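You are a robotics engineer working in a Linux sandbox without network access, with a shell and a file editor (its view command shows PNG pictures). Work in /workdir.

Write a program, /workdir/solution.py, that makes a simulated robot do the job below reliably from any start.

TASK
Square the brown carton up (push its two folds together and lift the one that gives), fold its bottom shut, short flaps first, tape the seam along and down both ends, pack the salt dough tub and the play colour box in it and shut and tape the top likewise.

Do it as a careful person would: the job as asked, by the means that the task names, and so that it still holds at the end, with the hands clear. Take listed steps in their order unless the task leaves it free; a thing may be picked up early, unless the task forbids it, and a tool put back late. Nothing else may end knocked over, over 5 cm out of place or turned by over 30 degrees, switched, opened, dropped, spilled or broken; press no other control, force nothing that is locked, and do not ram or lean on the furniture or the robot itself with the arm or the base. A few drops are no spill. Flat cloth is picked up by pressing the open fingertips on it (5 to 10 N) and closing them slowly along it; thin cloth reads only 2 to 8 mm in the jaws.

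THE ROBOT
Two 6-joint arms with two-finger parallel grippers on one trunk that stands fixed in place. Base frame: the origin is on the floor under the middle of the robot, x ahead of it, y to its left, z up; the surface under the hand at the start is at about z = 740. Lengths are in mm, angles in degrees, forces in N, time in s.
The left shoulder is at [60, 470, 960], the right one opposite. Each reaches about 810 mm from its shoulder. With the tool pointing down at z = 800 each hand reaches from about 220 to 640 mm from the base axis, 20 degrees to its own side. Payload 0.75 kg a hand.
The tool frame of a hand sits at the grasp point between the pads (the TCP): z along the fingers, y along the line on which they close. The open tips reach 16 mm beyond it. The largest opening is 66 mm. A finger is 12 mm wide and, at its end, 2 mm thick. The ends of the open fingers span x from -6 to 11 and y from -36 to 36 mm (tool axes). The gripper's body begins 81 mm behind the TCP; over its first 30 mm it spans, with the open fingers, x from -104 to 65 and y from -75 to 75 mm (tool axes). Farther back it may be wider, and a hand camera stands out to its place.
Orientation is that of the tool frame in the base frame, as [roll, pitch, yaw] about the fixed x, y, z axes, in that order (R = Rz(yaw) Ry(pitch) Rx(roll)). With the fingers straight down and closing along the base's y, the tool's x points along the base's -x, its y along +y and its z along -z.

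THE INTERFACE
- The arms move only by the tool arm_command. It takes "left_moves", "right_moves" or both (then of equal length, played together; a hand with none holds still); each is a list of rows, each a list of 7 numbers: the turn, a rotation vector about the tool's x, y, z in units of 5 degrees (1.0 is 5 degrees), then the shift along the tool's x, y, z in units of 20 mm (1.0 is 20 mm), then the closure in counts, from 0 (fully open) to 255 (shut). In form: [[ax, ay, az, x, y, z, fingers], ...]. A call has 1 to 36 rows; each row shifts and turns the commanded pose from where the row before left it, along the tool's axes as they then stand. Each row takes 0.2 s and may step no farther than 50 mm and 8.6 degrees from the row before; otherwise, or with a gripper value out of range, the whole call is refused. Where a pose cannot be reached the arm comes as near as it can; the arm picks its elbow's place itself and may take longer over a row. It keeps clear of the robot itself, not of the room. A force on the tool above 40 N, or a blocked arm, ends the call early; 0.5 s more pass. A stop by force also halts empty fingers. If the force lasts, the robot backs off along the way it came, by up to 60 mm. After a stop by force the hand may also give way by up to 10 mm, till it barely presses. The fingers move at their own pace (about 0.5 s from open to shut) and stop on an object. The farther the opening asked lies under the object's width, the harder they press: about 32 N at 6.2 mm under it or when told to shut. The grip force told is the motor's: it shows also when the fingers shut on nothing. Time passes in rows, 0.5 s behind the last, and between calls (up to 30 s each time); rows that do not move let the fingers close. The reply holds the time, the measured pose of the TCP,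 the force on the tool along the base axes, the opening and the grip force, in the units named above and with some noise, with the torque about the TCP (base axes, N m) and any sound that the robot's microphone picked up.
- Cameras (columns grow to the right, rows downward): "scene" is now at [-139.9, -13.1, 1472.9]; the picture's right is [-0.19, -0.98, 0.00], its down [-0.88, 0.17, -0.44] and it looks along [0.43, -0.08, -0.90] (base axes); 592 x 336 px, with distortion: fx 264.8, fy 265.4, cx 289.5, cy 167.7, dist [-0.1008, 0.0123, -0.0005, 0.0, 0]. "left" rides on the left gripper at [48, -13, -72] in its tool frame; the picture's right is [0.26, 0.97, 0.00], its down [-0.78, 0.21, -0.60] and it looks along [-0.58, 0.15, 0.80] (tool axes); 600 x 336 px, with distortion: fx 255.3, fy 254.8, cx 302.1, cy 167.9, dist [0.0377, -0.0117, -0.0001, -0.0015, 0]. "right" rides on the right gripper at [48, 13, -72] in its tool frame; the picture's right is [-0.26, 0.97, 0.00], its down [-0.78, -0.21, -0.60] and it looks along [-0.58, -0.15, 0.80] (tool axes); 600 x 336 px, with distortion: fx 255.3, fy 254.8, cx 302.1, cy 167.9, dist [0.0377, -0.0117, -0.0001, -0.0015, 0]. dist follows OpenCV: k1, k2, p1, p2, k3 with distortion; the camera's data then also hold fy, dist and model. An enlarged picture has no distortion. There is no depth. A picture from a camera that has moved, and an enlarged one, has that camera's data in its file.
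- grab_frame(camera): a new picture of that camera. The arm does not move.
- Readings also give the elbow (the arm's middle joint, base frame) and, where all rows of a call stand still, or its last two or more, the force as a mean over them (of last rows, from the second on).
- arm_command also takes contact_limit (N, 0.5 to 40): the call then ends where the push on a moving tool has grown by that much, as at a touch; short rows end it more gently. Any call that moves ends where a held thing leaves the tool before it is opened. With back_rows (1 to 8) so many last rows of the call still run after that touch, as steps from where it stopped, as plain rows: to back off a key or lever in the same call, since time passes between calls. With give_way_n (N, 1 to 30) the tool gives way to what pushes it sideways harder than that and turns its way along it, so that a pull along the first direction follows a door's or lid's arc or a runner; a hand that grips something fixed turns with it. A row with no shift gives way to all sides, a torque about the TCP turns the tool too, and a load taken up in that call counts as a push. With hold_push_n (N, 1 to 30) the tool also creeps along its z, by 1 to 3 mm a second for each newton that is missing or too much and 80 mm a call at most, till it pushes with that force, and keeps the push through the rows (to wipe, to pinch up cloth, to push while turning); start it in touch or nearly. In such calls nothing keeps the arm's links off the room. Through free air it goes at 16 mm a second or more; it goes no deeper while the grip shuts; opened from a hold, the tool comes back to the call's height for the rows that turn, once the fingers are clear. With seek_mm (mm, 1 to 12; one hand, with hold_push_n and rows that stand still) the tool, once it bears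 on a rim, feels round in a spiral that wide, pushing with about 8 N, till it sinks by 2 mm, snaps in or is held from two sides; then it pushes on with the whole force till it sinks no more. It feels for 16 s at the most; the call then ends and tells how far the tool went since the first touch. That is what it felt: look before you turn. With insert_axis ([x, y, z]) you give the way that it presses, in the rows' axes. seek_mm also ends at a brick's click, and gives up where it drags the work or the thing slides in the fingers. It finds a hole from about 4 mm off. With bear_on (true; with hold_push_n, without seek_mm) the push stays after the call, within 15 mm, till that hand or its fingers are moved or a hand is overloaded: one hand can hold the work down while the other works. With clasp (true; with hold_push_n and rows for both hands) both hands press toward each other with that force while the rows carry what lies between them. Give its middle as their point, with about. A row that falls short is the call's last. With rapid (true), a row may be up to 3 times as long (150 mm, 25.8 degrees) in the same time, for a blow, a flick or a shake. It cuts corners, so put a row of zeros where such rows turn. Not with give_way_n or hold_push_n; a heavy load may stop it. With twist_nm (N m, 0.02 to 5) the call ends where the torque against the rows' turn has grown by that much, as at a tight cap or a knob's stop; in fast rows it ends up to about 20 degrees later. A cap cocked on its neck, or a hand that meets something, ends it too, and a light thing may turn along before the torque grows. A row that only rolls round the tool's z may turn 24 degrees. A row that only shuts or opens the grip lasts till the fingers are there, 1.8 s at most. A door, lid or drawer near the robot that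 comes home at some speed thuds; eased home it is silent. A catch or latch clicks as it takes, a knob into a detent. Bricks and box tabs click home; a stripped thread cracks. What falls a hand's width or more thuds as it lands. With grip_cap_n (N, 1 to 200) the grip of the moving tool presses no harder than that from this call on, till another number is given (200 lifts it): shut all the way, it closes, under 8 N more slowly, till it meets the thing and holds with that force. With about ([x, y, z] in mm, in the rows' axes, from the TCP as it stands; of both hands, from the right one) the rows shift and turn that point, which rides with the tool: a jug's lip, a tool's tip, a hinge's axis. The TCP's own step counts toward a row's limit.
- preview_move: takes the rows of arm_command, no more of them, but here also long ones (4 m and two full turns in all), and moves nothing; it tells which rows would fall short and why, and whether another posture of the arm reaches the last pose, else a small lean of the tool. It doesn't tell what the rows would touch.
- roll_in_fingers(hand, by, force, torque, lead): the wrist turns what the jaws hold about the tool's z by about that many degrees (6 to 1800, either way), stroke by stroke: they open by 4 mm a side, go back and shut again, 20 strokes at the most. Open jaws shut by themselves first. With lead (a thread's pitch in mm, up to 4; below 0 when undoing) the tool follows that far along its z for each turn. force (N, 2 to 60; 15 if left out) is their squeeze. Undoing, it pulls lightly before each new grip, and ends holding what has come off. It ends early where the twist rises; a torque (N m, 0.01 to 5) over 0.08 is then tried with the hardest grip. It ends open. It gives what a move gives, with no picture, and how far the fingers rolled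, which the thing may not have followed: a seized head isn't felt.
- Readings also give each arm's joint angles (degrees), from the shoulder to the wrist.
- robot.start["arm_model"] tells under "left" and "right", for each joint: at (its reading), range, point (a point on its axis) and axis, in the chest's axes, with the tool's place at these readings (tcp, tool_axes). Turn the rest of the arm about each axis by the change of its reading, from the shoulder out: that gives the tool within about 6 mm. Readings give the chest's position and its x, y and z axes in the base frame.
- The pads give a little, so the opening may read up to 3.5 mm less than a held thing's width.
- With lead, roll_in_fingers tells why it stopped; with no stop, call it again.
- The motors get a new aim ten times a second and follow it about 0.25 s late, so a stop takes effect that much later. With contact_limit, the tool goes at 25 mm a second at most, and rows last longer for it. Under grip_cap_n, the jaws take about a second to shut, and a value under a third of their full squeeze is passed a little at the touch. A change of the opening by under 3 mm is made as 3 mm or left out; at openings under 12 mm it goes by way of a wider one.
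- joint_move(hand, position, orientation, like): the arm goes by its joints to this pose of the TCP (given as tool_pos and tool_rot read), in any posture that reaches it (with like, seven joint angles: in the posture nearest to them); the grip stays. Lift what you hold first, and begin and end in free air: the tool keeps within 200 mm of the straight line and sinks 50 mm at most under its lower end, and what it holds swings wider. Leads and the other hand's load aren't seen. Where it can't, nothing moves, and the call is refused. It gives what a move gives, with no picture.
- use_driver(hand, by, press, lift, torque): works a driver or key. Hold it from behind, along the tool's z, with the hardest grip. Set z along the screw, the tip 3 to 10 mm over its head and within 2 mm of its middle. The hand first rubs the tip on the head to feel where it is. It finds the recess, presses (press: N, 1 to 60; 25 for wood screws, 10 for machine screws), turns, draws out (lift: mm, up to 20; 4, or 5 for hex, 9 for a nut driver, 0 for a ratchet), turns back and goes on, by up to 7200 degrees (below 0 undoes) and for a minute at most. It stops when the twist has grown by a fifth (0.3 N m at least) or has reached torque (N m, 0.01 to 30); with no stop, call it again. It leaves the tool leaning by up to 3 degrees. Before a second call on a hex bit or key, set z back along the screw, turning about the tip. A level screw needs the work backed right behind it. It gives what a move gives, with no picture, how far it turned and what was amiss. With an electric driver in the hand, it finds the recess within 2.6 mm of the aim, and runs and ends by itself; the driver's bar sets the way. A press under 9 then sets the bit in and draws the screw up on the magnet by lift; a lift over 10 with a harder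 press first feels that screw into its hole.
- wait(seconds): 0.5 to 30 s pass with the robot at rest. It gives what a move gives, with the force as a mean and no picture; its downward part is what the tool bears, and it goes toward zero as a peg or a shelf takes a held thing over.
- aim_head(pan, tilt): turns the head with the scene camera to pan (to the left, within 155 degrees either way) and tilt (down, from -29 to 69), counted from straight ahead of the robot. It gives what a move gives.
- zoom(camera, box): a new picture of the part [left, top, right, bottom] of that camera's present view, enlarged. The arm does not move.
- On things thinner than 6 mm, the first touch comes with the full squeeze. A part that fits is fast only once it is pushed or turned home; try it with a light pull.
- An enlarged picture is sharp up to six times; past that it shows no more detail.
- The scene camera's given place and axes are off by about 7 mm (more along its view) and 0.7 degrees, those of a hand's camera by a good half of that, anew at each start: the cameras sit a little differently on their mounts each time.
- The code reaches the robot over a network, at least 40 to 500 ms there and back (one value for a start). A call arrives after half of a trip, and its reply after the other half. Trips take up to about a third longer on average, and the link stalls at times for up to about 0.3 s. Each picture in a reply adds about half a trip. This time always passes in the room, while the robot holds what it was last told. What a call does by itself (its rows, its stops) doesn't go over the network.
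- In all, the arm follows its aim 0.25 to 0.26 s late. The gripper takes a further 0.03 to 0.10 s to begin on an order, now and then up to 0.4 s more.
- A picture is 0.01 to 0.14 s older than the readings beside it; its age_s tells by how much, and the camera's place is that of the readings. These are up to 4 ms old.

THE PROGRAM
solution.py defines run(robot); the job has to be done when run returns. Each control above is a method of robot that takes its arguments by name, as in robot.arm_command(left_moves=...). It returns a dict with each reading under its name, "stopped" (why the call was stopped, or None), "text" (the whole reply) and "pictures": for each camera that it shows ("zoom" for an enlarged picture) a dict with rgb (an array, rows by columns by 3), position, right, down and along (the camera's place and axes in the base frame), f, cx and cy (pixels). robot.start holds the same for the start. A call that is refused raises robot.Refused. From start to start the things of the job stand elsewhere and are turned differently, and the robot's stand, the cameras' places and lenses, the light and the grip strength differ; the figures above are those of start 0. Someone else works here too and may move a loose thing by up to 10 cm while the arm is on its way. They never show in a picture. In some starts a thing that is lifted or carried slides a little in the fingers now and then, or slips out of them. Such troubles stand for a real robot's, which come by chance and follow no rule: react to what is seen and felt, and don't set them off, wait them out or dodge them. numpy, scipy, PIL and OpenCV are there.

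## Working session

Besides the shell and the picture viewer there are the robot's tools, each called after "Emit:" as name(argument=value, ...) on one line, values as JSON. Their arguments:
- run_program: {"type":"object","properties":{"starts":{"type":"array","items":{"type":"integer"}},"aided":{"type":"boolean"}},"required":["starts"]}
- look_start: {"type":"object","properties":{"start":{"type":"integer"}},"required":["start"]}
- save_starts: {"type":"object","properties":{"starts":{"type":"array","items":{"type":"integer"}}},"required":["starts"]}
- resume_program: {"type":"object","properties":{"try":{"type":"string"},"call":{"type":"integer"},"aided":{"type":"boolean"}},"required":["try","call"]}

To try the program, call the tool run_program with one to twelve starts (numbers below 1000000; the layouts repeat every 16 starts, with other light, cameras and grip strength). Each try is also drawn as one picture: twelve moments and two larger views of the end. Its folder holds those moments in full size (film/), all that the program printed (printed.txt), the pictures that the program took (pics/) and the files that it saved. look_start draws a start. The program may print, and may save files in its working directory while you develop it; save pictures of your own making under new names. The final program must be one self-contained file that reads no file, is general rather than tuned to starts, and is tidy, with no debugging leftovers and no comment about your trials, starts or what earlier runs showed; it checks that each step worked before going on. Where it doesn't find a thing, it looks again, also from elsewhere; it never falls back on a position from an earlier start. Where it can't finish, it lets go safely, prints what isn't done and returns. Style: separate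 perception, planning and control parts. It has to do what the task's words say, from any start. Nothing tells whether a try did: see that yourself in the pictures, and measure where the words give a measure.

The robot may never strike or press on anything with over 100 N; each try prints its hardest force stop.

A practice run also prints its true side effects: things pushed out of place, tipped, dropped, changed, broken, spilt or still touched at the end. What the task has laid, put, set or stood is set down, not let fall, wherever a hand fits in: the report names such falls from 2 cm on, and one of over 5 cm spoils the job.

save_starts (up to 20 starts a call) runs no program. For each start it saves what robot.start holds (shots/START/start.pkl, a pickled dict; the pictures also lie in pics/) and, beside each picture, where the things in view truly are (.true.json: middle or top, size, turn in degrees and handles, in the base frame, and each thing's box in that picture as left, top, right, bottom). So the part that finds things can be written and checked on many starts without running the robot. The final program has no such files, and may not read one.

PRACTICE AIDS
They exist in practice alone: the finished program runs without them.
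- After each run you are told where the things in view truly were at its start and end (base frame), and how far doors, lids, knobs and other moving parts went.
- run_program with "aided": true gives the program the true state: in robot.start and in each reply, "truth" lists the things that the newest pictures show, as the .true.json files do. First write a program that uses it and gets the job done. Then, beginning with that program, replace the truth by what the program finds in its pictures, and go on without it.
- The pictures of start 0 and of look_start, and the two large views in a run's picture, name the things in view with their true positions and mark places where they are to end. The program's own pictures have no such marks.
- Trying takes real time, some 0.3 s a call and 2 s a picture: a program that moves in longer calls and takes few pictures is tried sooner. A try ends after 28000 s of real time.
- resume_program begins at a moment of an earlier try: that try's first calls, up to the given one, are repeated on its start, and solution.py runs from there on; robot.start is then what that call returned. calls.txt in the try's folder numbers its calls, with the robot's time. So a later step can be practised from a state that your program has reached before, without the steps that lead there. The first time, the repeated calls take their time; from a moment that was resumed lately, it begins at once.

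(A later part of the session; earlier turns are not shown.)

```bash
cd /workdir && cat src/h_job.py
```

```text
# ======================================================================== the job

GRIP_FORCE = 20
WIDTHS = {TUB: (46, 60), BOX: (37, 51), GUN: (16, 28), FLAT_CARTON: (0.8, 9)}


class Job:
    """The steps of the job, each with its check."""

    def __init__(self, robot):
        self.rig = Rig(robot)
        self.left, self.right = self.rig.left, self.rig.right
        self.eyes = Eyes(self.rig)
        self.places, self.carton, self.floor = {}, None, {self.left: 0.0, self.right: 0.0}
        self.taken, self.gun_home, self.hold = {}, None, None

    def persist(self, attempt, tries, trouble):
        """Repeat an attempt till it tells that its aim is reached. Where a move is stopped, the hands back off first."""
        stopped = False
        for count in range(tries):
            try:
                if stopped:
                    self.back_off(self.left, self.right)
                    stopped = False
                if attempt(count):
                    return
            except Stopped:
                stopped = True
        raise Failed(trouble)

    def back_off(self, *arms):
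        """Put back whatever these hands hold, and take them to rest."""
        for arm in arms:
            thing, grip = self.taken.get(arm, (None, None))
            if thing is GUN and self.holds(arm, GUN):
                self.return_gun()
                continue
            arm.push = np.zeros(3)
            if thing in (TUB, BOX) and self.holds(arm, thing):
                lift = max(arm.aim.p[2] + 40, TABLE + LID + RIM + 60) - grip.p[2]
                self.rig.move({arm: arm.aim + (grip.p[2] + lift - arm.aim.p[2]) * Z}, step=15)
                self.rig.travel({arm: grip + lift * Z}, step=20)
                self.set_down(arm, grip)
            elif thing is FLAT_CARTON:
                self.rig.touch(arm, 15)
            if thing is not None:
                self.let_go(arm, min(66, arm.opening + 14))
        self.rig.move({arm: arm.aim - 30 * arm.aim.R[:, 2] for arm in arms}, step=15)
        self.rest(*arms)

    # ---- getting to know the room

    def calibrate(self):
        """Take pictures from many sides, to learn where the hands and the cameras truly are."""
        rig, eyes = self.rig, self.eyes
        for arm in (self.left, self.right):
            rig.swing(arm, posture(arm.hand, ASIDE))
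        rig.call('aim_head', pan=0, tilt=52)
        shots = [eyes.shot('scene', (x, y, x + 210, y + 119)) for x, y in ((190, 60), (190, 140), (60, 80), (320, 90))]
        for shift in (0, 6):
            for arm in (self.left, self.right):
                for q in VIEWPOINTS:
                    rig.swing(arm, posture(arm.hand, q - vec(shift, shift, 0, 0, 0, 0)))
                    shots.append(eyes.shot(arm.hand))
                rig.swing(arm, posture(arm.hand, ASIDE))
            if eyes.calibrate(shots):
                return rig.set_zeros(eyes.calibration)
        raise Failed('the cameras show too little to place the hands by')

    def survey(self):
        for thing in (FLAT_CARTON, GUN, TUB, BOX):
            self.find(thing)
        self.map = self.eyes.table_map(self.places)
        self.eyes.note_backdrop(self.map)
        self.stations = Stations(self.room(*self.places), self.places[GUN])
        for arm in (self.left, self.right):
            self.rig.swing(arm, REST[arm.hand])

    def room(self, *without, carton=None):
        places = {thing: place for thing, place in self.places.items() if thing not in without}
        return Room(self.map, places, carton or self.carton)

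    def find(self, thing):
        """Find a thing on the table: from the head, and failing that from the hands."""
        place = self.eyes.find(thing, near=self.places.get(thing))
        for arm, q in product((self.left, self.right), VIEWPOINTS[[4, 5]]):
            if place is None and arm not in self.taken and not arm.push.any():
                back = arm.aim
                self.rig.grip(arm, OPEN)
                self.rig.swing(arm, posture(arm.hand, q))
                place = self.eyes.find(thing, arm.hand) or self.eyes.find(thing)
                self.rig.swing(arm, back)
        if place is None:
            raise Failed(f'the {thing.name} is not to be seen')
        self.places[thing] = place
        return place

    def rest(self, *arms):
        """Raise these hands and take them out of the head's sight of the work."""
        for arm in arms:
            arm.push = np.zeros(3)
        self.rig.move({arm: arm.aim + max(0, (930 if self.carton else 900) - arm.aim(TIP)[2]) * Z for arm in arms})
        self.rig.travel({arm: REST[arm.hand] for arm in arms})
        for arm in arms:
            self.rig.resync(arm)

    # ---- taking and setting down the tub and the box

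    def pick(self, arm, thing, bite):
        """Grip the tub or the box where it stands. Gives the grip's tilt."""
        rig, place = self.rig, self.places[thing]
        arm.closure = OPEN
        for _ in range(4):
            ease, tilt, grip = best_grip(self.room(thing, FLAT_CARTON), arm.hand, thing, place, bite)
            if ease < 0:
                raise Stopped(f'the {thing.name} stands out of reach')
            rig.travel({arm: grip + HOVER + 30 * grip.R[:, 0]})
            seen = self.eyes.find(thing, arm.hand, place) or self.find(thing)
            moved, place = np.linalg.norm(seen.p - place.p), seen
            self.places[thing] = place
            if moved < 15:
                break
        grip = min((pose for _, pose in grips(thing, place, bite.at_tilt(tilt))), key=lambda pose: np.linalg.norm(pose.R - grip.R))
        rig.move({arm: [grip + HOVER, grip + 45 * Z]})
        rig.move({arm: grip}, step=5, contact_limit=20)
        rig.settle(arm)
        self.taken[arm] = thing, grip
        rig.grip(arm, SHUT, grip_cap_n=GRIP_FORCE)
        self.check_hold(arm, thing)
        return tilt

    def holds(self, arm, thing):
        return WIDTHS[thing][0] < arm.opening < WIDTHS[thing][1]

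    def check_hold(self, arm, thing):
        if not self.holds(arm, thing):
            raise Stopped(f'the {thing.name} is not in the hand')

    def let_go(self, arm, opening=66):
        arm.push = np.zeros(3)
        self.rig.grip(arm, closure(opening), grip_cap_n=200)
        self.taken.pop(arm, None)

    def set_down(self, arm, pose):
        """Lower what the hand holds till it stands."""
        self.rig.move({arm: pose + 14 * Z}, step=15)
        self.rig.settle(arm)
        self.rig.touch(arm, 22)

    def packing_ease(self, thing, place):
        room = self.room(thing, FLAT_CARTON, carton=self.carton or self.stations.packing)
        return best_grip(room, 'left', thing, place, PACKING[thing])[0]

    def park(self, thing):
        """Stand the tub or the box where the left hand can take it for packing, and where it is not in the way till then."""
        def attempt(count):
            place, room, bite, slack = self.find(thing), self.room(thing, FLAT_CARTON), PARKING[thing], 5 * count
            out_of_the_way = self.carton is not None or parking_margin(room, self.stations, thing, place) > 2 - slack
            if out_of_the_way and self.packing_ease(thing, place) > (max(0, 5 - slack) if self.carton is None else 0):
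                return True
            arm = self.left if best_grip(room, 'left', thing, place, bite)[0] > 0 else self.right
            tilt = self.pick(arm, thing, bite)
            place, room = self.places[thing], self.room(thing)
            options = ((spot, best_grip(room, arm.hand, thing, spot, bite.at_tilt(tilt)))
                       for spot in spots(room, self.stations, thing, place, midway=arm is self.right)
                       if arm is self.right or self.packing_ease(thing, spot) > 10)
            spot, (_, _, grip) = next((option for option in options if option[1][0] > 5), (place, (0, 0, arm.aim)))
            lift = carrying_height(self.room(thing, FLAT_CARTON), thing, place, spot) * Z
            self.rig.move({arm: arm.aim + lift}, step=15)
            self.rig.travel({arm: grip + lift}, step=20)
            self.set_down(arm, grip)
            self.places[thing] = spot
            self.let_go(arm)
            self.rest(arm)
        self.persist(attempt, 7, f'the {thing.name} cannot be moved out of the way')

    def make_room(self):
        self.park(TUB)
        self.park(BOX)

    # ---- squaring the carton up

    def slide_carton(self):
        """Slide the flat carton, under the fingertips, to where both hands can work on it."""
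        rig, goal = self.rig, self.stations.squaring

        def attempt(_):
            place = self.find(FLAT_CARTON)
            if np.linalg.norm(place.p - goal.p) < 18 and abs(wrap(heading(place))) < 5:
                return True
            room = self.room(FLAT_CARTON)
            route = sliding_route(room, place, goal)
            grips = {rig.arms[hand]: grip for hand, grip in sliding_grips(room, [place] + route).items()}
            for arm in grips:
                arm.closure = OPEN
            rig.travel({arm: place * grip + 120 * Z for arm, grip in grips.items()})
            rig.move({arm: place * grip + 15 * Z for arm, grip in grips.items()})
            if all(rig.touch(arm, 30) for arm in grips):
                grips = {arm: grip + (arm.aim.p - (place * grip).p) * Z for arm, grip in grips.items()}
                for pose in route:
                    for arm, grip in grips.items():
                        way = (pose * grip).p - arm.aim.p
                        arm.push = (way / max(np.linalg.norm(way), 5) * 4.5 - 11 * Z) / len(grips)
                    rig.move({arm: pose * grip for arm, grip in grips.items()}, step=8, spin=2, ease=False)
            self.rest(*grips)
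        self.persist(attempt, 7, 'the flat carton cannot be slid into reach of both hands')

    def lift_fold(self, place, angle, height):
        """Push the carton's two folds together and lift the right one. Gives the carton's place once its walls stand."""
        rig, left, right = self.rig, self.left, self.right
        left.closure, right.closure = SHUT, OPEN
        floor = {left: 0.0, right: 0.0}
        prop = lambda y, rise=0.0, angle=0.0: fold_prop(place, y, floor[left] + rise, angle)
        lifter = lambda angle, out=0.0, rise=0.0: fold_lifter(place, angle, height, out, floor[right] + rise)
        rig.travel({left: prop(125, 170), right: lifter(angle, 14, 170 - raised(angle)[2])})
        rig.move({left: prop(115, 22), right: lifter(angle, 14, 14)})
        for arm, point in [(left, TIP), (right, OUTER)][:2 if angle < 9 else 1]:
            rig.touch(arm, 40)
            floor[arm] = self.floor[arm] = arm.point(point)[2] - TABLE
        left.push = -3 * Z
        rig.move({left: [prop(115), prop(106)], right: [lifter(angle, 14), lifter(angle, 7)]}, step=8)
        rig.settle(right, within=0.7)
        rig.move({left: prop(LENGTH / 2), right: lifter(angle)}, step=8)

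        def squeeze(angle, share=1.0):
            way = unit(LENGTH * Y - raised(angle)) * share * np.interp(angle, (10, 20, 30, 45, 60), (25, 18, 11, 5, 2.5))
            left.push, right.push = place.R @ vec(0, -way[1], -3), place.R @ way

        def slack(angle):
            span = lambda one, other: np.linalg.norm(one(TIP) - other(OUTER))
            return span(left.pose, right.pose) - span(prop(LENGTH / 2), lifter(angle))

        for share in (0.25, 0.5, 0.75, 1):
            squeeze(angle, share)
            rig.move({left: [left.aim] * 2, right: [right.aim] * 2})
            if slack(angle) < -12:
                break
        first, path = slack(angle), [angle]
        place = place + place.R @ Y * (place.inverse()(left.point())[1] - LENGTH / 2 - 2)
        for step in (5, 8, 12, 20, 30, 45, 60, 75, 87):
            if not -16 < slack(path[-1]) < first + (6.5 if path[-1] <= 30 else 20):
                break
            if step > angle:
                path.append(step)
                squeeze(step)
                rig.move({left: prop(LENGTH / 2 + 2, angle=step), right: lifter(step)}, step=8, spin=3)
        else:
            return place
        for step in path[-2::-1]:
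            rig.move({right: lifter(step)}, step=8)
        for share in (0.6, 0.3, 0):
            squeeze(path[-1], share)
            rig.move({left: left.aim, right: right.aim})
        rig.move({left: left.aim + place.R @ vec(0, 25, 3), right: right.aim - place.R @ Y * 15}, step=10)
        rig.move({left: left.aim + place.R @ vec(0, 60, 150), right: right.aim + 120 * Z})
        return None

    def overbend(self, place, angle, furthest):
        """Lean the walls far past upright by a fingertip on top, so that they spring back to square."""
        rig, left, right = self.rig, self.left, self.right
        propped, right.closure = left.push.any(), OPEN
        top = lambda angle, rise: top_presser(place, angle, rise)
        if not propped:
            rig.travel({right: top(angle, 60)})
            rig.move({right: top(angle, 12)})
        right.push = place.R @ vec(0, 2, -4)
        rig.move({right: top(angle, -2)}, step=4, spin=2)
        rise = right.point(INNER)[2] - top(angle, 0)(INNER)[2]
        right.push = place.R @ vec(0, 2, -8)
        rig.move({right: [top(angle, rise)] * 2})
        if propped:
            left.push = np.zeros(3)
            rig.move({left: left.aim + place.R @ vec(0, 35, 8), right: top(97, rise)}, step=6, spin=2)
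            rig.move({left: left.aim + place.R @ vec(0, 110, 190)})
        for step in np.linspace(97, furthest, 6):
            right.push = place.R @ vec(0, np.interp(step, (90, 120), (2.5, 0)), -np.interp(step, (100, 140), (8, 4)))
            rig.move({right: top(step, rise)}, step=8, spin=3)
        rig.call('wait', seconds=6)
        right.push = np.zeros(3)
        rig.move({right: [top(step, rise + 0.15 * (furthest - step)) for step in np.linspace(furthest, 100, 4)[1:]]
                  + [top(95, 35)]}, step=10, spin=4)

    def square_up(self):
        heights, furthest = (6, 5, 7, 4, 6, 7.5, 3, 6, 5, 7), 141

        def attempt(count):
            nonlocal furthest
            place, angle = self.eyes.tube(self.places[FLAT_CARTON])
            if place is None or angle < 9:
                self.slide_carton()
                place, angle = self.places[FLAT_CARTON], 2
            self.places[FLAT_CARTON] = place
            if abs(angle - 90) < 6:
                return True
            if angle < 76:
                place, angle = self.lift_fold(place, angle, heights[count]), 87
            else:
                furthest += 0.8 * (90 - angle)
            if place is not None:
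                self.overbend(place, angle, furthest)
            self.rest(self.left, self.right)
        self.persist(attempt, len(heights), 'the carton does not stay square')

    def raise_carton(self, place, goal):
        """Take the lying carton by its upper bottom flap and stand it on its head."""
        rig, arm = self.rig, self.right
        level = as_standing(place) * flap_pinch()
< truncated lines 310-384 >
            return flap_holder(self.felt(left), angle, reach)

        rig.grip(left, closure(36))
        rig.travel({right: shut_finger(-25, 58) + 60 * Z})
        rig.move({right: shut_finger(-20, 58)})
        rig.settle(right)
        holding = left.push
        for angle, reach in ((0, 58), (15, 58), (30, 56), (45, 54), (60, 51), (75, 48), (90, 46)):
            goal = shut_finger(angle, reach, LONG_CREASE / reach * min(1, 0.15 + angle / 20))
            left.push = holding - right.push * (1, 1, 0)
            rig.move({right: goal, left: left.aim}, step=8)
            if np.linalg.norm(right.point() - goal(TIP)) > 16:
                raise Stopped('a long flap has jammed')
        rig.press(right, -15 * Z)
        left.push = np.zeros(3)
        rig.grip(left, closure(50))
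        left.closure = OPEN
        rig.move({left: [left.aim + 40 * Z, outer_finger(-10, 54)]}, step=12)
        for angle, reach in ((0, 54), (15, 53), (30, 51), (45, 48), (60, 44), (75, 40), (90, 37)):
            goal = outer_finger(angle, reach, LONG_CREASE / reach * min(1, 0.15 + angle / 20))
            right.push = -15 * Z - left.push * (1, 1, 0)
            rig.move({left: goal, right: right.aim}, step=8)
        rig.press(left, -14 * Z)
        right.push = np.zeros(3)
        rig.move({right: right.aim + carton.R @ vec(-10, 20, 40)})
        rig.press(left, -20 * Z)
        self.rest(right)

    def flaps_held(self):
        return abs(self.felt(self.left).inverse()(self.left.point())[2] - LID - 2) < 9

    def hold_flaps(self, lower):
        """Press the half risen long flaps shut again, from above, with the open left hand."""
        rig, left = self.rig, self.left
        left.closure, pose = OPEN, flap_holder(self.felt(left), 90, 37)
        self.carton = self.eyes.carton(self.carton, SHUT_END, lower) or self.carton
        rig.travel({left: pose + 90 * Z})
        rig.settle(left)
        for rise, force in ((35, 3), (15, 8), (0, 14), (0, 20)):
            left.push = -force * Z
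            rig.move({left: pose + rise * Z}, step=6)
        if not self.flaps_held():
            raise Stopped('the flaps do not shut')

    def fold_flaps(self, lower):
        def attempt(count):
            if count:
                self.back_off(self.left, self.right)
                self.see_carton(OPEN_END, lower)
            self.fold_short_flaps()
            self.fold_long_flaps()
            return self.flaps_held()
        self.persist(attempt, 4, 'the flaps do not shut')

    # ---- taping

    def grip_gun(self):
        """Shut the right hand on the lying gun's handle. Gives where the gun lay."""
        rig, arm, place = self.rig, self.right, self.find(GUN)
        for _ in range(3):
            arm.closure, aimed = closure(50), place
            rig.travel({arm: gun_grip(aimed, arm.zero) + HOVER})
            place = self.eyes.find(GUN, 'right', aimed) or self.eyes.find(GUN, near=aimed) or aimed
            if close_to(place, aimed, 15, 8):
                place = aimed
                break
        self.places[GUN], grip = place, gun_grip(place, arm.zero)
        rig.move({arm: grip + 30 * Z})
        rig.move({arm: grip}, step=8)
        rig.settle(arm)
        self.taken[arm] = GUN, grip
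        rig.grip(arm, SHUT, grip_cap_n=200)
        self.check_hold(arm, GUN)
        return place

    def take_gun(self):
        """Grip the gun's handle, let the gun swing down about it on its toe, and bring it upright."""
        rig, arm = self.rig, self.right
        place = self.grip_gun()
        self.gun_home, self.hold, grip = self.gun_home or place, None, self.taken[arm][1]
        rig.grip(arm, SHUT, grip_cap_n=12)
        arm.push = 0.6 * GUN_WEIGHT * Z
        rig.move({arm: [gun_raised(grip, angle) for angle in np.linspace(0, GUN_HANG, 6)[1:]]}, step=15)
        rig.settle(arm)
        rig.grip(arm, SHUT, grip_cap_n=200)
        arm.push = GUN_WEIGHT * Z
        rig.move({arm: [arm.aim + 20 * Z, at(GUN_TURNING, arm.aim.R)]}, step=15)
        rig.move({arm: gun_turning(arm.aim, gun_shown(self.carton))}, spin=8)
        self.check_hold(arm, GUN)
        self.hold = self.eyes.gun_hold(arm.pose, gun_hold(GUN_HANG + 4)) or gun_hold(GUN_HANG + 4)

    def return_gun(self):
        """Set the gun on its toe where it belongs, and let it down on its side."""
        rig, arm = self.rig, self.right
        grip, shown, hold = gun_grip(self.gun_home, arm.zero), gun_shown(self.carton), self.hold or gun_hold(GUN_HANG + 4)
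        high = lambda pose: pose + (self.carton.p[2] + 280 - pose(TIP)[2]) * Z
        arm.push = GUN_WEIGHT * Z
        if self.hold is None:
            rig.move({arm: [arm.aim + 60 * Z, at(GUN_TURNING, arm.aim.R)]}, step=15)
            rig.move({arm: gun_turning(arm.aim, shown)}, spin=8)
        else:
            rig.move({arm: [high(arm.aim), high(shown + vec(-40, 90, 0)), shown]}, step=20, spin=5)
        hold = self.eyes.gun_hold(arm.pose, hold) or hold
        hang = np.degrees(np.arctan2(hold.R[0, 2], -hold.R[2, 2]))
        lowered = lambda angle: gun_raised(grip, angle, hold(TIP))
        rig.move({arm: gun_turning(arm.aim, at(GUN_TURNING, grip.R))}, spin=8)
        rig.move({arm: [lowered(hang) + 30 * Z, lowered(hang - 2)]}, step=12)
        arm.push = 0.6 * GUN_WEIGHT * Z
        rig.move({arm: lowered(hang - 6)}, step=8, grip_cap_n=12)
        rig.move({arm: [lowered(angle) for angle in np.linspace(hang - 6, 4, 5)[1:]]}, step=12)
        arm.push = np.zeros(3)
        rig.move({arm: lowered(0)}, step=4)
        self.let_go(arm, 50)
        self.rest(arm)

    def tidy_gun(self):
        """See that the gun lies where it belongs, and else take it there."""
        def attempt(count):
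            if close_to(self.find(GUN), self.gun_home, 22 + 6 * count, 12 + 4 * count):
                return True
            self.take_gun()
            self.return_gun()
        self.persist(attempt, 4, 'the tape gun is not back in its place')
        self.gun_home = None

    def roll(self, along, height, lean, forward=0.0, down=0.0, step=6):
        """Take the gun's roller to a place at the seam, pressing forward and down. Gives where it seems to be."""
        left, right, carton = self.left, self.right, self.felt(self.right)
        right.push = carton.R @ vec(forward, 0, GUN_WEIGHT - down)
        paths = {right: taping_gun(carton, along, height, lean) * self.hold}
        if left.push.any():
            left.push, paths[left] = carton.R @ vec(-0.6 * forward, 0, left.push[2]), left.aim
        self.rig.move(paths, step=step, spin=4)
        return (carton.inverse() * right.pose * self.hold.inverse())(ROLLER)

    def lay_tape(self):
        """Roll the tape up the far end, along the seam and down the near end, and cut it. False if it does not catch."""
        rig, left, carton, roll = self.rig, self.left, self.carton, self.roll
        wall, holder = LENGTH / 2 + BOARD + ROLLER_RADIUS, seam_holder(self.felt(left))
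        roll(-190, 70, 0, step=15)
        for lean, force in ((-18, 11), (-24, 14), (-18, 17)):
            rig.heard = ''
            roll(-wall - 15, -5, lean, step=10)
            rig.settle(self.right)
            roll(-wall, -5, lean, 6)
            roll(-wall, -5, lean, force)
            on_wall = roll(-wall, 30, -18, 11)[0]
            if 'rip' in rig.heard:
                break
            roll(-wall - 15, 30, -18)
        else:
            roll(-190, 70, 0, step=15)
            return False
        for height in range(41, 80, 4):
            if roll(-wall, height, -18, 11)[0] > on_wall + 4:
                break
        roll(-wall + 8, height + 10, -14, 7)
        for height in range(height + 14, 90, 5):
            if roll(-96, height, -8, 2)[0] > -101:
                break
        top = level = LID + ROLLER_RADIUS - 2
        settled = lambda place: np.clip(place[2], level - 8, level + 8)
        roll(-94, top, -3, 3, 4)
        for along in (-90, -60, -30):
            top = settled(roll(along, top, 8, 3, 11))
        left.push = np.zeros(3)
        rig.move({left: [left.aim + carton.R @ way for way in (vec(20, -10, 45), vec(5, -110, 60))]})
        left.closure = SHUT
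        rig.move({left: holder + carton.R @ vec(40, -110, 60)})
        for along, lean in ((0, 20), (30, 32), (60, 44), (88, 56)):
            top = settled(roll(along, top, lean, 3, 11))
        rig.move({left: [holder + carton.R @ vec(0, -50, 35), holder + 12 * Z]})
        rig.settle(left)
        for force in (8, 22):
            left.push = -force * Z
            rig.move({left: holder}, step=5)
        roll(102, top, 58, 2, 10)
        roll(wall + 2, top, 60, 2)
        roll(wall + 4, top - 22, 60)
        roll(wall - 4, top - 24, 60, -4)
        for height in (top - 26, 5):
            roll(wall - 10, height, 60, -7, 2)
        for along, height, lean in ((wall + 8, 5, 58), (150, 20, 48), (160, 90, 30)):
            roll(along, height, lean)
        left.push = np.zeros(3)
        rig.move({left: [holder + 25 * Z, holder + carton.R @ vec(40, -130, 80)]})
        self.rest(left)
        return True

    def tape(self, lower):
        """Tape the shut flaps, and again if the tape does not show along the seam and down the end."""
        def attempt(_):
            if not self.left.push.any():
                self.hold_flaps(lower)
            self.take_gun()
            laid = self.lay_tape()
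            self.return_gun()
            return laid and self.eyes.taped(self.see_carton(SHUT_END, lower))
        self.persist(attempt, 6, 'the tape does not hold')
        self.tidy_gun()

    # ---- moving the carton between both hands

    def clasp(self, clasp, share=0.0, out=0.0, rise=0.0, drift=None, **options):
        """Take both hands to their places in a clasp, pressing toward each other with a share of its force."""
        paths = {}
        for arm, side in ((self.left, 1), (self.right, -1)):
            arm.push = -side * share * clasp.force * clasp.middle.R[:, 0]
            paths[arm] = clasp.pose(arm.hand, out) + (self.floor[arm] + rise) * Z + (drift[arm] if drift else 0)
        self.rig.move(paths, **options)

    def spread(self, clasp):
        """How much farther apart than they are aimed the clasping hands stand."""
        left, right = (arm.point() - arm.aim(TIP) for arm in (self.left, self.right))
        return (left - right) @ clasp.middle.R[:, 0]

    def carry(self, route):
        """Take the carton along a route of clasps, making up for how the arms trail; stop if it gets away."""
        arms, clasp = (self.left, self.right), route[0]
        self.left.closure = self.right.closure = closure(clasp.opening)
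        self.rig.travel({arm: clasp.pose(arm.hand, 35) + 120 * Z for arm in arms})
        self.clasp(clasp, out=25, rise=20)
        self.clasp(clasp, out=15)
        self.rig.settle(*arms)
        for share in (0.2, 0.6, 1):
            self.clasp(clasp, share, step=4)
        drift = {arm: np.zeros(3) for arm in arms}
        for clasp in route[1:] if abs(self.spread(clasp)) < 14 else ():
            self.clasp(clasp, 1, drift=drift, step=10, spin=5, ease=False)
            if self.spread(clasp) < -16:
                break
            apart = clasp.middle.R[:, 0] * self.spread(clasp) / 2
            for arm, side in zip(arms, (1, -1)):
                drift[arm] = 0.4 * drift[arm] - 0.6 * (arm.point() - arm.aim(TIP) - side * apart)
        self.clasp(clasp, 0.3, drift=drift)
        self.clasp(clasp, out=18, rise=5, drift=drift, step=5)
        self.clasp(clasp, out=35, rise=TABLE + 210 - clasp.middle.p[2])
        self.rest(*arms)

    def see_carton(self, upper, lower, *elsewhere):
        """Find the standing carton again, where it was or at other places where it may be."""
        for place in (*elsewhere, self.carton):
            seen = self.eyes.carton(place, upper, lower)
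            if seen is not None:
                self.carton = seen
                return seen
        raise Failed('the carton is not to be seen standing')

    def bring(self, station, upper, lower, pivot=0.0, leeway=0.0):
        """Bring the standing carton to a station."""
        def attempt(count):
            carton, slack = self.see_carton(upper, lower, *[station][:count]), leeway + min(12 + 6 * count, 30)
            if close_to(carton, station, slack, slack / 2):
                return True
            self.carry(shifting_route(carton, station, BARE if lower == SHUT_END else -BARE, pivot))
        self.persist(attempt, 6, 'the carton does not come along')

    def flip(self):
        """Turn the carton over between both hands."""
        station, height = flipping_place(Room(self.map, self.places), self.stations.packing)

        def attempt(count):
            if count and not self.eyes.taped(self.see_carton(SHUT_END, OPEN_END), ends=False):
                return self.see_carton(OPEN_END, SHUT_END)
            self.bring(station, SHUT_END, OPEN_END)
            self.carry(flipping_route(self.carton, height))
        self.persist(attempt, 5, 'the carton does not turn over')

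    # ---- packing

    def stow(self, thing):
        """Set the tub or the box on the carton's floor."""
        rig, arm, over_rim = self.rig, self.left, (LID + RIM + 15) * Z
        self.pick(arm, thing, PACKING[thing])
        rig.move({arm: [arm.aim + 15 * Z, arm.aim + over_rim]}, step=15)
        self.see_carton(OPEN_END, SHUT_END)
        pose = stowing(self.felt(arm), thing)
        rig.travel({arm: pose + over_rim}, step=20)
        rig.move({arm: pose + 75 * Z}, step=15)
        rig.settle(arm)
        self.set_down(arm, pose)
        self.let_go(arm, min(66, arm.opening + 13))
        rig.move({arm: [arm.aim + 30 * Z, arm.aim + over_rim - 30 * Z]}, step=12)
        arm.closure = OPEN
        self.rest(arm)

    def pack(self, thing):
        def attempt(count):
            if count and self.eyes.inside(thing, self.see_carton(OPEN_END, SHUT_END)):
                return True
            self.bring(self.stations.packing, OPEN_END, SHUT_END, CONTENTS * (thing is BOX), 15)
            self.park(thing)
            self.stow(thing)
        self.persist(attempt, 6, f'the {thing.name} does not get into the carton')
        del self.places[thing]

    def steps(self):
        return [('look round', self.calibrate), ('find the things', self.survey), ('make room', self.make_room),
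                ('slide the carton into reach', self.slide_carton), ('square the carton up', self.square_up),
                ('stand it on its head', self.stand_up), ('fold its bottom shut', lambda: self.fold_flaps(OPEN_END)),
                ('tape its bottom', lambda: self.tape(OPEN_END)), ('turn it over', self.flip),
                ('pack the tub', lambda: self.pack(TUB)), ('pack the box', lambda: self.pack(BOX)),
                ('bring it back', lambda: self.bring(self.stations.taping, OPEN_END, SHUT_END, CONTENTS)),
                ('fold its top shut', lambda: self.fold_flaps(SHUT_END)), ('tape its top', lambda: self.tape(SHUT_END))]
```

```bash
cd /workdir && sed -n 305,390p src/h_job.py; cat src/z_run.py
```

```text
    def raise_carton(self, place, goal):
        """Take the lying carton by its upper bottom flap and stand it on its head."""
        rig, arm = self.rig, self.right
        level = as_standing(place) * flap_pinch()
        grip = level.turned(place.R @ Y * 18, level(TIP))
        arm.closure = OPEN
        rig.swing(arm, grip - 60 * grip.R[:, 2] + 90 * Z)
        rig.move({arm: grip - 50 * grip.R[:, 2]})
        rig.settle(arm)
        rig.move({arm: grip}, step=10)
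        self.taken[arm] = FLAT_CARTON, grip
        rig.grip(arm, SHUT)
        self.check_hold(arm, FLAT_CARTON)
        rig.move({arm: [pose * flap_pinch() for pose in raising_route(place, goal)]}, step=12, spin=4)
        rig.settle(arm)
        rig.move({arm: goal * flap_pinch()}, step=4)
        self.let_go(arm, 27)
        rig.move({arm: arm.aim - 80 * arm.aim.R[:, 2]})
        self.rest(arm)

    def stand_up(self):
        goal = self.stations.taping + RIM * Z

        def attempt(count):
            if count:
                self.carton = self.eyes.carton(goal, OPEN_END, OPEN_END)
                if self.carton is not None:
                    return True
                self.square_up()
            self.raise_carton(self.places[FLAT_CARTON], goal)
        self.persist(attempt, 5, 'the carton does not stand up')
        del self.places[FLAT_CARTON]

    # ---- folding the flaps

    def felt(self, arm):
        """The carton's place, at the height at which this hand has felt the table."""
        return self.carton + self.floor[arm] * Z

    def fold_short_flaps(self):
        """Fold both short flaps in: the far one till it stays, while the left hand goes on holding the near one."""
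        rig, left, right, carton = self.rig, self.left, self.right, self.carton

        def near(angle, reach, force=0.0):
            point, way = short_flap(1, angle, reach, -WIDTH / 2 - BOARD + 19)
            left.push = carton.R @ way * force
            return at(self.felt(left)(point - 2 * way), leaning(carton, np.interp(angle, (0, 60), (35, 30)), 0, -Y))

        def far(angle, reach, force=0.0, across=-30, tilt=None, lean=0):
            point, way = short_flap(-1, angle, reach, across)
            right.push = carton.R @ way * force
            tilt = np.interp(angle, (0, 90), (40, 25)) if tilt is None else tilt
            return at(self.felt(right)(point), leaning(carton, -tilt, lean, X))

        left.closure, right.closure = closure(50), SHUT
        rig.travel({left: near(-35, 45) + 60 * Z, right: far(-35, 45) + 60 * Z})
        rig.move({left: near(-25, 45), right: far(-25, 45)})
        rig.settle(left, right)
        for angle, reach in ((0, 45), (20, 44), (40, 42), (60, 39), (80, 36), (93, 34)):
            force = SHORT_CREASE / reach * min(1, 0.2 + angle / 20)
            rig.move({left: near(angle, reach, force), right: far(angle, reach, force)}, step=8)
        for angle, across, tilt, lean in ((115, -24, 15, 4), (135, -18, 7, 8), (152, -15, 3, 10)):
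            rig.move({right: far(angle, 38, SHORT_CREASE / 38, across, tilt, lean)}, step=5, spin=4)
        rig.call('wait', seconds=6)
        rig.move({left: near(93, 34, 4), right: far(120, 38, 2, -15, 7, 8)}, step=8)
        rig.move({right: [far(75, 38, 0, -15, 7, 8), far(75, 38, 0, -15, 7, 8) + 90 * Z]})
        rig.settle(left)

    def fold_long_flaps(self):
        """Fold the long flaps over the short ones, and leave the open left hand holding both."""
        rig, left, right, carton = self.rig, self.left, self.right, self.carton

        def shut_finger(angle, reach, force=0.0):
            point, way = long_flap(1, angle, reach, 32)
            right.push = carton.R @ way * force
            return at(self.felt(right)(point), leaning(carton, -28, np.interp(angle, (0, 60), (15, 27)), Y))

        def outer_finger(angle, reach, force=0.0):
            left.push = carton.R @ long_flap(-1, angle, reach, 0)[1] * force
            return flap_holder(self.felt(left), angle, reach)

        rig.grip(left, closure(36))
        rig.travel({right: shut_finger(-25, 58) + 60 * Z})
        rig.move({right: shut_finger(-20, 58)})
        rig.settle(right)


def run(robot):
    job = Job(robot)
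    steps = job.steps()
    for done, (_, step) in enumerate(steps):
        try:
            step()
        except (Failed, robot.Refused) as trouble:
            print(f'Stopped: {trouble}. Not done: ' + '; '.join(name for name, _ in steps[done:]) + '.')
            return
    print('The carton is packed, and taped at the bottom and the top.')
```

```bash
cd /workdir && cat src/e_sight.py src/d_things.py
```

```text
# ======================================================================== perception: colours and outlines

PALETTE = {'table': (0, 0), 'grey': (0.13, -0.08), 'card': (0.36, -0.47), 'roll': (0.56, -0.92),
           'yellow': (0.22, -0.98), 'red': (1.2, -0.25), 'purple': (0.52, 0.57), 'blue': (-0.63, 0.55)}
ZONES = {'left': block((220, -100, TABLE), (700, 480, TABLE)), 'middle': block((180, -440, TABLE), (740, 220, TABLE)),
         'right': block((220, -760, TABLE), (720, -180, TABLE))}
BEHIND = block((480, -340, TABLE), (800, 120, TABLE + 60))


def tint(rgb):
    """Red and blue against green, and brightness, all as logarithms."""
    light = np.log(np.asarray(rgb, np.float32) + 4)
    return np.stack([light[..., 0] - light[..., 1], light[..., 2] - light[..., 1], light.max(-1)], -1)


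def tints(view, table):
    """The tint of each pixel against that of the table."""
    return tint(cv2.GaussianBlur(view.rgb.astype(np.float32), (0, 0), 0.9)) - table


def table_tint(views):
    """The tint of the table top, which is the bluest of what fills much of it."""
    grid = np.stack(np.meshgrid(np.arange(290, 500, 6), np.arange(-450, 450, 6), TABLE), -1).reshape(-1, 3)
    samples = []
    for view in views:
        pixels = view.project(grid).round().astype(int)
        pixels = pixels[(pixels >= 0).all(1) & (pixels < view.size).all(1)]
        samples.append(tint(cv2.blur(view.rgb, (3, 3))[pixels[:, 1], pixels[:, 0]]))
    samples = np.vstack(samples)
    samples = samples[samples[:, 2] > np.percentile(samples[:, 2], 90) - 0.45]
    blueness = samples[:, 1] - samples[:, 0]
    return np.median(samples[blueness > np.percentile(blueness, 85) - 0.1], axis=0)


class Evidence:
    """For each pixel of a view, how far it speaks for (1) or against (-1) a thing of some colours being there."""

    def __init__(self, view, table, colours, neutral=()):
        seen = tints(view, table)
        distance = {name: np.hypot(seen[..., 0] - u, seen[..., 1] - v) for name, (u, v) in PALETTE.items()}
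        nearest = lambda names: np.min([distance[name] for name in names], axis=0)
        own, other = nearest(colours), nearest([name for name in PALETTE if name not in colours])
        self.view, self.weights = view, np.clip(2 * (other - own) / (other + own), -1, 1)
        self.weights[(seen[..., 2] < -0.55) & (nearest(('grey', 'table')) < np.minimum(own, 0.25))] = 0
        if neutral:
            self.weights[nearest(neutral) <= np.minimum(own, other)] = 0

    def outline(self, solids):
        """The weights round the solids' outline, and a mask of the outline within them."""
        corners = [self.view.project(solid) for solid in solids]
        low = np.clip(np.floor(np.vstack(corners).min(0)), 0, self.view.size - 1).astype(int)
        high = np.clip(np.ceil(np.vstack(corners).max(0)), 0, self.view.size - 1).astype(int) + 1
        window = self.weights[low[1]:high[1], low[0]:high[0]]
        mask = np.zeros(window.shape, np.uint8)
        for points in corners:
            hull = cv2.convexHull(np.clip((points - low) * 16, -1e5, 1e5).round().astype(np.int32))
            cv2.fillConvexPoly(mask, hull, 1, cv2.LINE_8, 4)
        return window, mask.view(bool)

    def score(self, solids):
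        window, mask = self.outline(solids)
        return float(window[mask].sum())

    def share(self, solids):
        """The shares of the solids' outline that speak for and against them."""
        window, mask = self.outline(solids)
        inside = window[mask] if mask.any() else np.zeros(1)
        return float((inside > 0.2).mean()), float((inside < -0.2).mean())

    def fill_print(self, size, near=None):
        """Take no notice of specks of other colours, up to this size in mm."""
        point = self.view.at_height(self.view.size / 2, TABLE)[0] if near is None else near
        distance = (point - self.view.pose.p) @ self.view.pose.R[:, 2]
        width = 2 * int(size * self.view.focal[0] / np.clip(distance, 90, 1000) / 2) + 3
        self.weights = cv2.morphologyEx(self.weights, cv2.MORPH_CLOSE,
                                        cv2.getStructuringElement(cv2.MORPH_ELLIPSE, (width, width)))

    def overrule(self, solids, weight):
        window, mask = self.outline(solids)
        window[mask] = weight

    def discount(self, backdrop):
        """Take no notice of the colour where an earlier view from the same place showed it already."""
        mapping = backdrop.view.matrix() @ backdrop.view.pose.R.T @ self.view.pose.R @ np.linalg.inv(self.view.matrix())
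        before = cv2.warpPerspective(cv2.dilate(backdrop.weights, np.ones((3, 3))), mapping, self.weights.shape[::-1],
                                     flags=cv2.WARP_INVERSE_MAP | cv2.INTER_LINEAR, borderValue=-1)
        self.weights[(before > -0.2) & (self.weights > 0)] = 0

    def blobs(self, z, least_area):
        """Where the patches of the colour lie, if they are at height z and as large as that (in mm2)."""
        count, _, stats, centres = cv2.connectedComponentsWithStats((self.weights > 0.3).astype(np.uint8))
        places = self.view.at_height(centres[1:], z) if count > 1 else np.zeros((0, 3))
        areas = stats[1:, cv2.CC_STAT_AREA] * (np.linalg.norm(places - self.view.pose.p, axis=1) / self.view.focal[0]) ** 2
        return places[areas > least_area]


def best_fit(score, starts, steps, rounds=2):
    """The values near the best of the starts that score the highest."""
    values, steps = np.array(max(starts, key=score), float), np.asarray(steps, float)
    for size in 0.4 ** np.arange(rounds):
        simplex = np.vstack([np.zeros(len(steps)), np.eye(len(steps))]) * size
        values = values + steps * minimize(
            lambda change: -score(values + steps * change), simplex[0], method='Nelder-Mead',
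            options=dict(initial_simplex=simplex - size / 3, xatol=0.02, fatol=1e9, adaptive=len(steps) > 3)).x
    return values


def locate(thing, view, table, near=None):
    """The likeliest place of a thing on the table in one view, and whether it truly shows there."""
    evidence = Evidence(view, table, thing.colours)
    if thing.printed:
        evidence.fill_print(22, near and near(0, 0, BOX_SIZE[2]))
    count = 3 if thing.symmetry else 2
    marks = lambda values: placed(upright(*values), thing.marks)
    if near is None:
        starts = [(*(place - about_z(yaw) @ thing.anchor)[:2], yaw)[:count]
                  for place in evidence.blobs(TABLE + thing.anchor[2], 800) if 150 < place[0] < 750
                  for yaw in (np.arange(-0.5, 0.5, 1 / 24) * thing.symmetry if thing.symmetry else [0])]
    else:
        starts = [(*near.p[:2], heading(near))[:count]]
    if not starts:
        return None, False
    values = best_fit(lambda values: evidence.score(marks(values)), starts, [12, 12, 8][:count], rounds=3)
    shown, against = evidence.share(marks(values))
    return upright(*values), shown > 0.45 and against < 0.22


def held_gun(view, table, tool, hold):
    """The tool's pose in the frame of the gun that it holds, starting from a guess; None if no gun shows there."""
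    red, whole = Evidence(view, table, ['red']), Evidence(view, table, ['red', 'roll', 'card'])
    changed = lambda values: hold.turned(values[0] * Y, GUN_HANDLE) + values[1] * X
    parts = lambda values, solids: placed(tool * changed(values).inverse(), solids)
    score = lambda values: red.score(parts(values, GUN_RED)) + whole.score(parts(values, GUN_RED + GUN_ROLL + GUN_TAPE))
    values = best_fit(score, list(product(range(-20, 21, 5), range(-45, 16, 10))), (6, 10), 3)
    shown, against = whole.share(parts(values, GUN_ROLL + GUN_TAPE))
    return changed(values) if shown > 0.6 and against < 0.15 else None


class TableMap:
    """Where things other than the job's own stand on the table, where its near edge is and where the leaflets begin."""

    CELL, CORNER, SHAPE = 4.0, vec(100, -760), (175, 350)

    def __init__(self, views, table, own_solids):
        grid = np.moveaxis(np.indices(self.SHAPE), 0, -1) * self.CELL + self.CORNER
        taken = np.ones(self.SHAPE, np.uint8)
        for view in views:
            seen = tints(view, table)
            own = np.zeros(seen.shape[:2], np.uint8)
            for solid in own_solids:
                cv2.fillConvexPoly(own, cv2.convexHull(view.project(solid).round().astype(np.int32)), 1)
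            bare = (np.hypot(seen[..., 0], seen[..., 1]) < 0.075) & (seen[..., 2] > -0.85)
            bare |= cv2.dilate(own, np.ones((13, 13), np.uint8)) > 0
            pixels = view.project(np.dstack([grid, np.full(self.SHAPE, TABLE)])).round().astype(int)
            shown = (pixels >= 0).all(-1) & (pixels < view.size).all(-1)
            taken[shown] = ~bare[pixels[shown, 1], pixels[shown, 0]]
        taken = cv2.morphologyEx(taken, cv2.MORPH_OPEN, np.ones((3, 3), np.uint8))
        x, y = grid[:, 0, 0], grid[0, :, 1]
        self.edge = float(np.percentile(x[np.argmin(taken[:, abs(y) < 300], axis=0)], 70))
        taken[x < self.edge + 16] = 0
        boards = cv2.morphologyEx(cv2.morphologyEx(taken, cv2.MORPH_CLOSE, np.ones((5, 5), np.uint8)), cv2.MORPH_OPEN,
                                  np.ones((20, 40), np.uint8)) * (x[:, None] > 440)
        self.taken, self.back_line = taken, np.where(boards.any(0), x[np.argmax(boards, axis=0)], x[-1])

    def cells(self, points):
        index = np.round((np.asarray(points)[..., :2] - self.CORNER) / self.CELL).astype(int)
        return np.clip(index, 0, np.array(self.SHAPE) - 1)

    def back(self, low, high):
        """The nearest x at which a leaflet begins between two values of y."""
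        first, last = self.cells([(0, low), (0, high)])[:, 1]
        return float(self.back_line[first:last + 1].min())


# ======================================================================== perception: looking

class Eyes:
    """Takes pictures and finds the job's things in them."""

    def __init__(self, rig):
        self.rig, self.calibration, self.tints = rig, Calibration(), {}
        self.overview = self.backdrop = None

    def shot(self, camera, box=None):
        """The camera's name, its picture as the robot tells it, and the told joint angles of its arm."""
        if box is None:
            picture = self.rig.call('grab_frame', camera=camera)['pictures'][camera]
        else:
            picture = self.rig.call('zoom', camera=camera, box=[int(v) for v in box])['pictures']['zoom']
        arm = self.rig.arms.get(camera)
        return camera, View(picture), arm and arm.measured_joints() - arm.zero

    def corrected(self, shot):
        camera, view, q = shot
        view = copy(view)
        view.pose = self.calibration.camera(camera, view.pose, q)
        return view

    def calibrate(self, shots):
        """Learn the joints' zeros, the cameras' places and the colour of the light. False if too little was seen."""
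        sightings = self.calibration.fit(shots)
        for camera in ('scene', *HANDS):
            chosen = [i for i, shot in enumerate(shots) if shot[0] == camera]
            if sightings[chosen].sum() < 100:
                return False
            self.tints[camera] = table_tint([self.corrected(shots[i]) for i in chosen])
        self.overview = self.view('scene')
        return True

    def view(self, camera):
        return self.corrected(self.shot(camera))

    def zoom(self, solids, margin=12):
        """An enlarged view from the head that takes in these solids."""
        pixels, size = self.overview.project(np.vstack(solids)), self.overview.size
        scale = np.clip(((np.ptp(pixels, axis=0) + 2 * margin) / size).max(), 1 / 6, 1)
        low = np.clip((pixels.min(0) + pixels.max(0) - size * scale) / 2, 0, size * (1 - scale))
        return self.corrected(self.shot('scene', [*low, *(low + size * scale)]))

    def find(self, thing, camera='scene', near=None):
        """Where a thing stands on the table; None if this camera does not show it."""
        table = self.tints[camera]
        if camera != 'scene':
            place, shows = locate(thing, self.view(camera), table, near)
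            return place if shows else None
        for zone in [None] * (near is not None) + sorted(ZONES, key=lambda name: name != thing.zone):
            place = locate(thing, self.zoom([ZONES[zone]], 0), table)[0] if zone else near
            if place is not None:
                place, shows = locate(thing, self.zoom(placed(place, thing.body)), table, place)
                if shows:
                    return place
        return None

    def fit(self, shape, starts, steps, colours=('card',), neutral=()):
        """The values of a shape that fit the head's view the best; None if the shape does not show."""
        view = self.zoom([solid for start in starts for solid in shape(*start)], 22)
        evidence = Evidence(view, self.tints['scene'], colours, neutral)
        evidence.discount(self.backdrop)
        values = best_fit(lambda values: evidence.score(shape(*values)), starts, steps, rounds=3)
        shown, against = evidence.share(shape(*values))
        return values if shown > 0.45 and against < 0.12 else None

    def tube(self, near):
        """The place of the lying carton and the angle that its walls are raised by."""
        shape = lambda x, y, yaw, angle: placed(upright(x, y, yaw), lying_tube(np.clip(angle, 0, 135)))
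        starts = [(near.p[0], near.p[1] + dy, heading(near), angle) for dy in range(-60, 61, 20) for angle in range(2, 120, 11)]
        values = self.fit(shape, starts, (12, 12, 6, 10))
        return (None, None) if values is None else (upright(*values[:3]), np.clip(values[3], 0, 135))

    def carton(self, near, upper, lower):
        """The place of the standing carton's middle, with its upper and lower flaps at these angles."""
        place = lambda x, y, yaw: upright(x, y, yaw, TABLE + (LID if lower == SHUT_END else RIM))
        starts = [(near.p[0] + dx, near.p[1] + dy, heading(near) + yaw, 0)
                  for dx, dy, yaw in product((-25, 0, 25), (-25, 0, 25), range(-90, 90, 15))]
        values = self.fit(lambda x, y, yaw, skew: placed(place(x, y, yaw), carton_parts(upper, lower, np.clip(skew, -9, 9))),
                          starts, (12, 12, 6, 4), ('card', 'roll'), ('yellow', 'purple'))
        return None if values is None else place(*values[:2], 112 + wrap(values[2] - 112, 180))

    def taped(self, carton, ends=True):
        """Whether tape shows all along the seam on top of the carton, and down its near end."""
        patches = [block((along, -9, LID), (along + 30, 9, LID)) for along in range(-90, 90, 30)]
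        patches += [block((HALF_SIZE[0], -9, 18), (HALF_SIZE[0], 9, 36))] * ends
        patches = placed(carton, patches)
        evidence = Evidence(self.zoom(patches, 20), self.tints['scene'], ['roll'])
        return all(evidence.share([patch])[0] > 0.5 for patch in patches)

    def inside(self, thing, carton):
        """Whether the tub or the box shows within the open carton."""
        mouth = placed(carton, [block((-LENGTH / 2, -WIDTH / 2, RIM), (LENGTH / 2, WIDTH / 2, RIM))])
        return Evidence(self.zoom(mouth), self.tints['scene'], thing.colours).share(mouth)[0] > 0.012

    def gun_hold(self, tool, guess):
        """The pose of the tool in the frame of the gun that hangs from it."""
        return held_gun(self.zoom(placed(tool * guess.inverse(), GUN_RED + GUN_TAPE), 22), self.tints['scene'], tool, guess)

    def note_backdrop(self, table_map):
        """Remember where the leaflets behind the work are printed in the carton's colour."""
        self.backdrop = Evidence(self.zoom([BEHIND], 0), self.tints['scene'], ['card'])
        self.backdrop.overrule([block((0, -900, TABLE), (table_map.back(-250, 0) + 4, 900, TABLE))], -1)

    def table_map(self, places):
        own = [solid for thing, place in places.items() for solid in placed(place, thing.body)]
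        views = [self.view('scene')] + [self.zoom([ZONES[zone]], 0) for zone in ('middle', 'left')]
        return TableMap(views, self.tints['scene'], own)


# ======================================================================== the things' shapes

TABLE = 740.0
LENGTH, WIDTH, HEIGHT, FLAP, BOARD = 200.0, 140.0, 96.0, 70.0, 3.5
LONG_CREASE, SHORT_CREASE = 380.0, 260.0
TUB_RADIUS, TUB_HEIGHT, BOX_SIZE = 28.0, 63.0, vec(95, 45, 50)
ROLLER, ROLLER_RADIUS = vec(141.5, -50.5, 0), 12.0


def block(low, high):
    return np.array([[x, y, z] for x in (low[0], high[0]) for y in (low[1], high[1]) for z in (low[2], high[2])], float)


def cylinder(x, y, radius, low, high):
    return np.array([[x + radius * cosd(a), y + radius * sind(a), z] for a in range(0, 360, 15) for z in (low, high)])


def placed(pose, solids):
    return [solid @ pose.R.T + pose.p for solid in solids]


def upright(x, y, yaw=0.0, z=TABLE):
    return Pose((x, y, z), about_z(yaw))


def heading(pose):
    return np.degrees(np.arctan2(pose.R[1, 0], pose.R[0, 0]))


def close_to(one, other, distance, angle):
    return np.linalg.norm((one.p - other.p)[:2]) < distance and abs(wrap(heading(one) - heading(other))) < angle


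class Thing:
    """A thing that lies on the table: its body, and the coloured parts that it is known by."""

    def __init__(self, name, body, colours, marks, anchor, symmetry, zone, printed=False):
        self.name, self.body, self.colours, self.marks = name, body, colours, marks or body
        self.anchor, self.symmetry, self.zone, self.printed = vec(*anchor), symmetry, zone, printed


TUB = Thing('salt dough tub', [cylinder(0, 0, TUB_RADIUS, 0, TUB_HEIGHT)], ['purple'],
            [cylinder(0, 0, TUB_RADIUS, TUB_HEIGHT - 9, TUB_HEIGHT)], (0, 0, 60), None, 'left')
BOX = Thing('play colour box', [block(BOX_SIZE * (-0.5, -0.5, 0), BOX_SIZE * (0.5, 0.5, 1))], ['yellow'],
            None, (0, 0, 28), 180, 'left', printed=True)
FLAT_CARTON = Thing('brown carton', [block((-118, -240, 3), (118, 100, 9))], ['card'], None, (0, -70, 6), 180, 'middle')
GUN_MIDDLE, GUN_WEIGHT = 29.0, 4.5
GUN_HANDLE, GUN_TOE = vec(-50, -18, -5), vec(150, -18, -29)
GUN_RED = [block((-154, -28, -16), (-31, -8, 16)), cylinder(35, 10, 35.5, 25, 28)]
GUN_ROLL = [cylinder(35, 10, 52, -24, 26)]
GUN_TAPE = [np.vstack([cylinder(*ROLLER[:2], ROLLER_RADIUS, -24, 24), [(80, 35, -24), (80, 35, 24)]])]
GUN_NOSE = [block((80, -63, -29), (154, -26, 25))]
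GUN = Thing('tape gun', placed(Pose(GUN_MIDDLE * Z), GUN_RED + GUN_ROLL + GUN_NOSE), ['red'],
            placed(Pose(GUN_MIDDLE * Z), GUN_RED), (-93, -18, 33), 360, 'right')


def lying_tube(angle):
    """The carton on its front wall, its side walls raised by angle, in the flat carton's frame."""
    up, out = vec(0, -cosd(angle), sind(angle)), vec(0, sind(angle), cosd(angle)) * BOARD
    left, right = vec(0, LENGTH / 2, BOARD), vec(0, -LENGTH / 2, BOARD)
    section = [left - BOARD * Z, left + out, right - BOARD * Z, right - out]
    section += [point + WIDTH * up for point in (left + BOARD * Z, left + out, right + BOARD * Z, right - out)]
    return [np.array([point + x * X for point in section for x in (-HEIGHT / 2 - FLAP, HEIGHT / 2 + FLAP)])]


OPEN_END, SHUT_END = (0, 0), (90, 90)


def carton_parts(upper, lower, skew=0.0):
    """The standing carton's walls and flaps about its middle; upper and lower are the short and the long flaps' angles."""
    parts = []
    for yaw in (0, 90, 180, 270):
        long = yaw % 180 > 0
        out, half, crease = (WIDTH / 2, LENGTH / 2, HEIGHT / 2 + 1) if long else (LENGTH / 2, WIDTH / 2, HEIGHT / 2 - 3)
        side = [block((out, -half - 1, -crease), (out + BOARD, half + 1, crease))]
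        for end, angles in ((1, upper), (-1, lower)):
            flap = block((0, 3 - half, 0), (BOARD, half - 3, FLAP)) @ about_y(-angles[long]).T
            side.append((flap + (out, 0, crease)) * (1, 1, end))
        parts += [part @ about_z(yaw).T for part in side]
    return [part + np.outer(part[:, 1], X) * sind(skew) for part in parts]


LID, RIM = HEIGHT / 2 + 3, HEIGHT / 2 + 1 + FLAP
HALF_SIZE = vec(LENGTH / 2 + BOARD, WIDTH / 2 + BOARD, LID)
```

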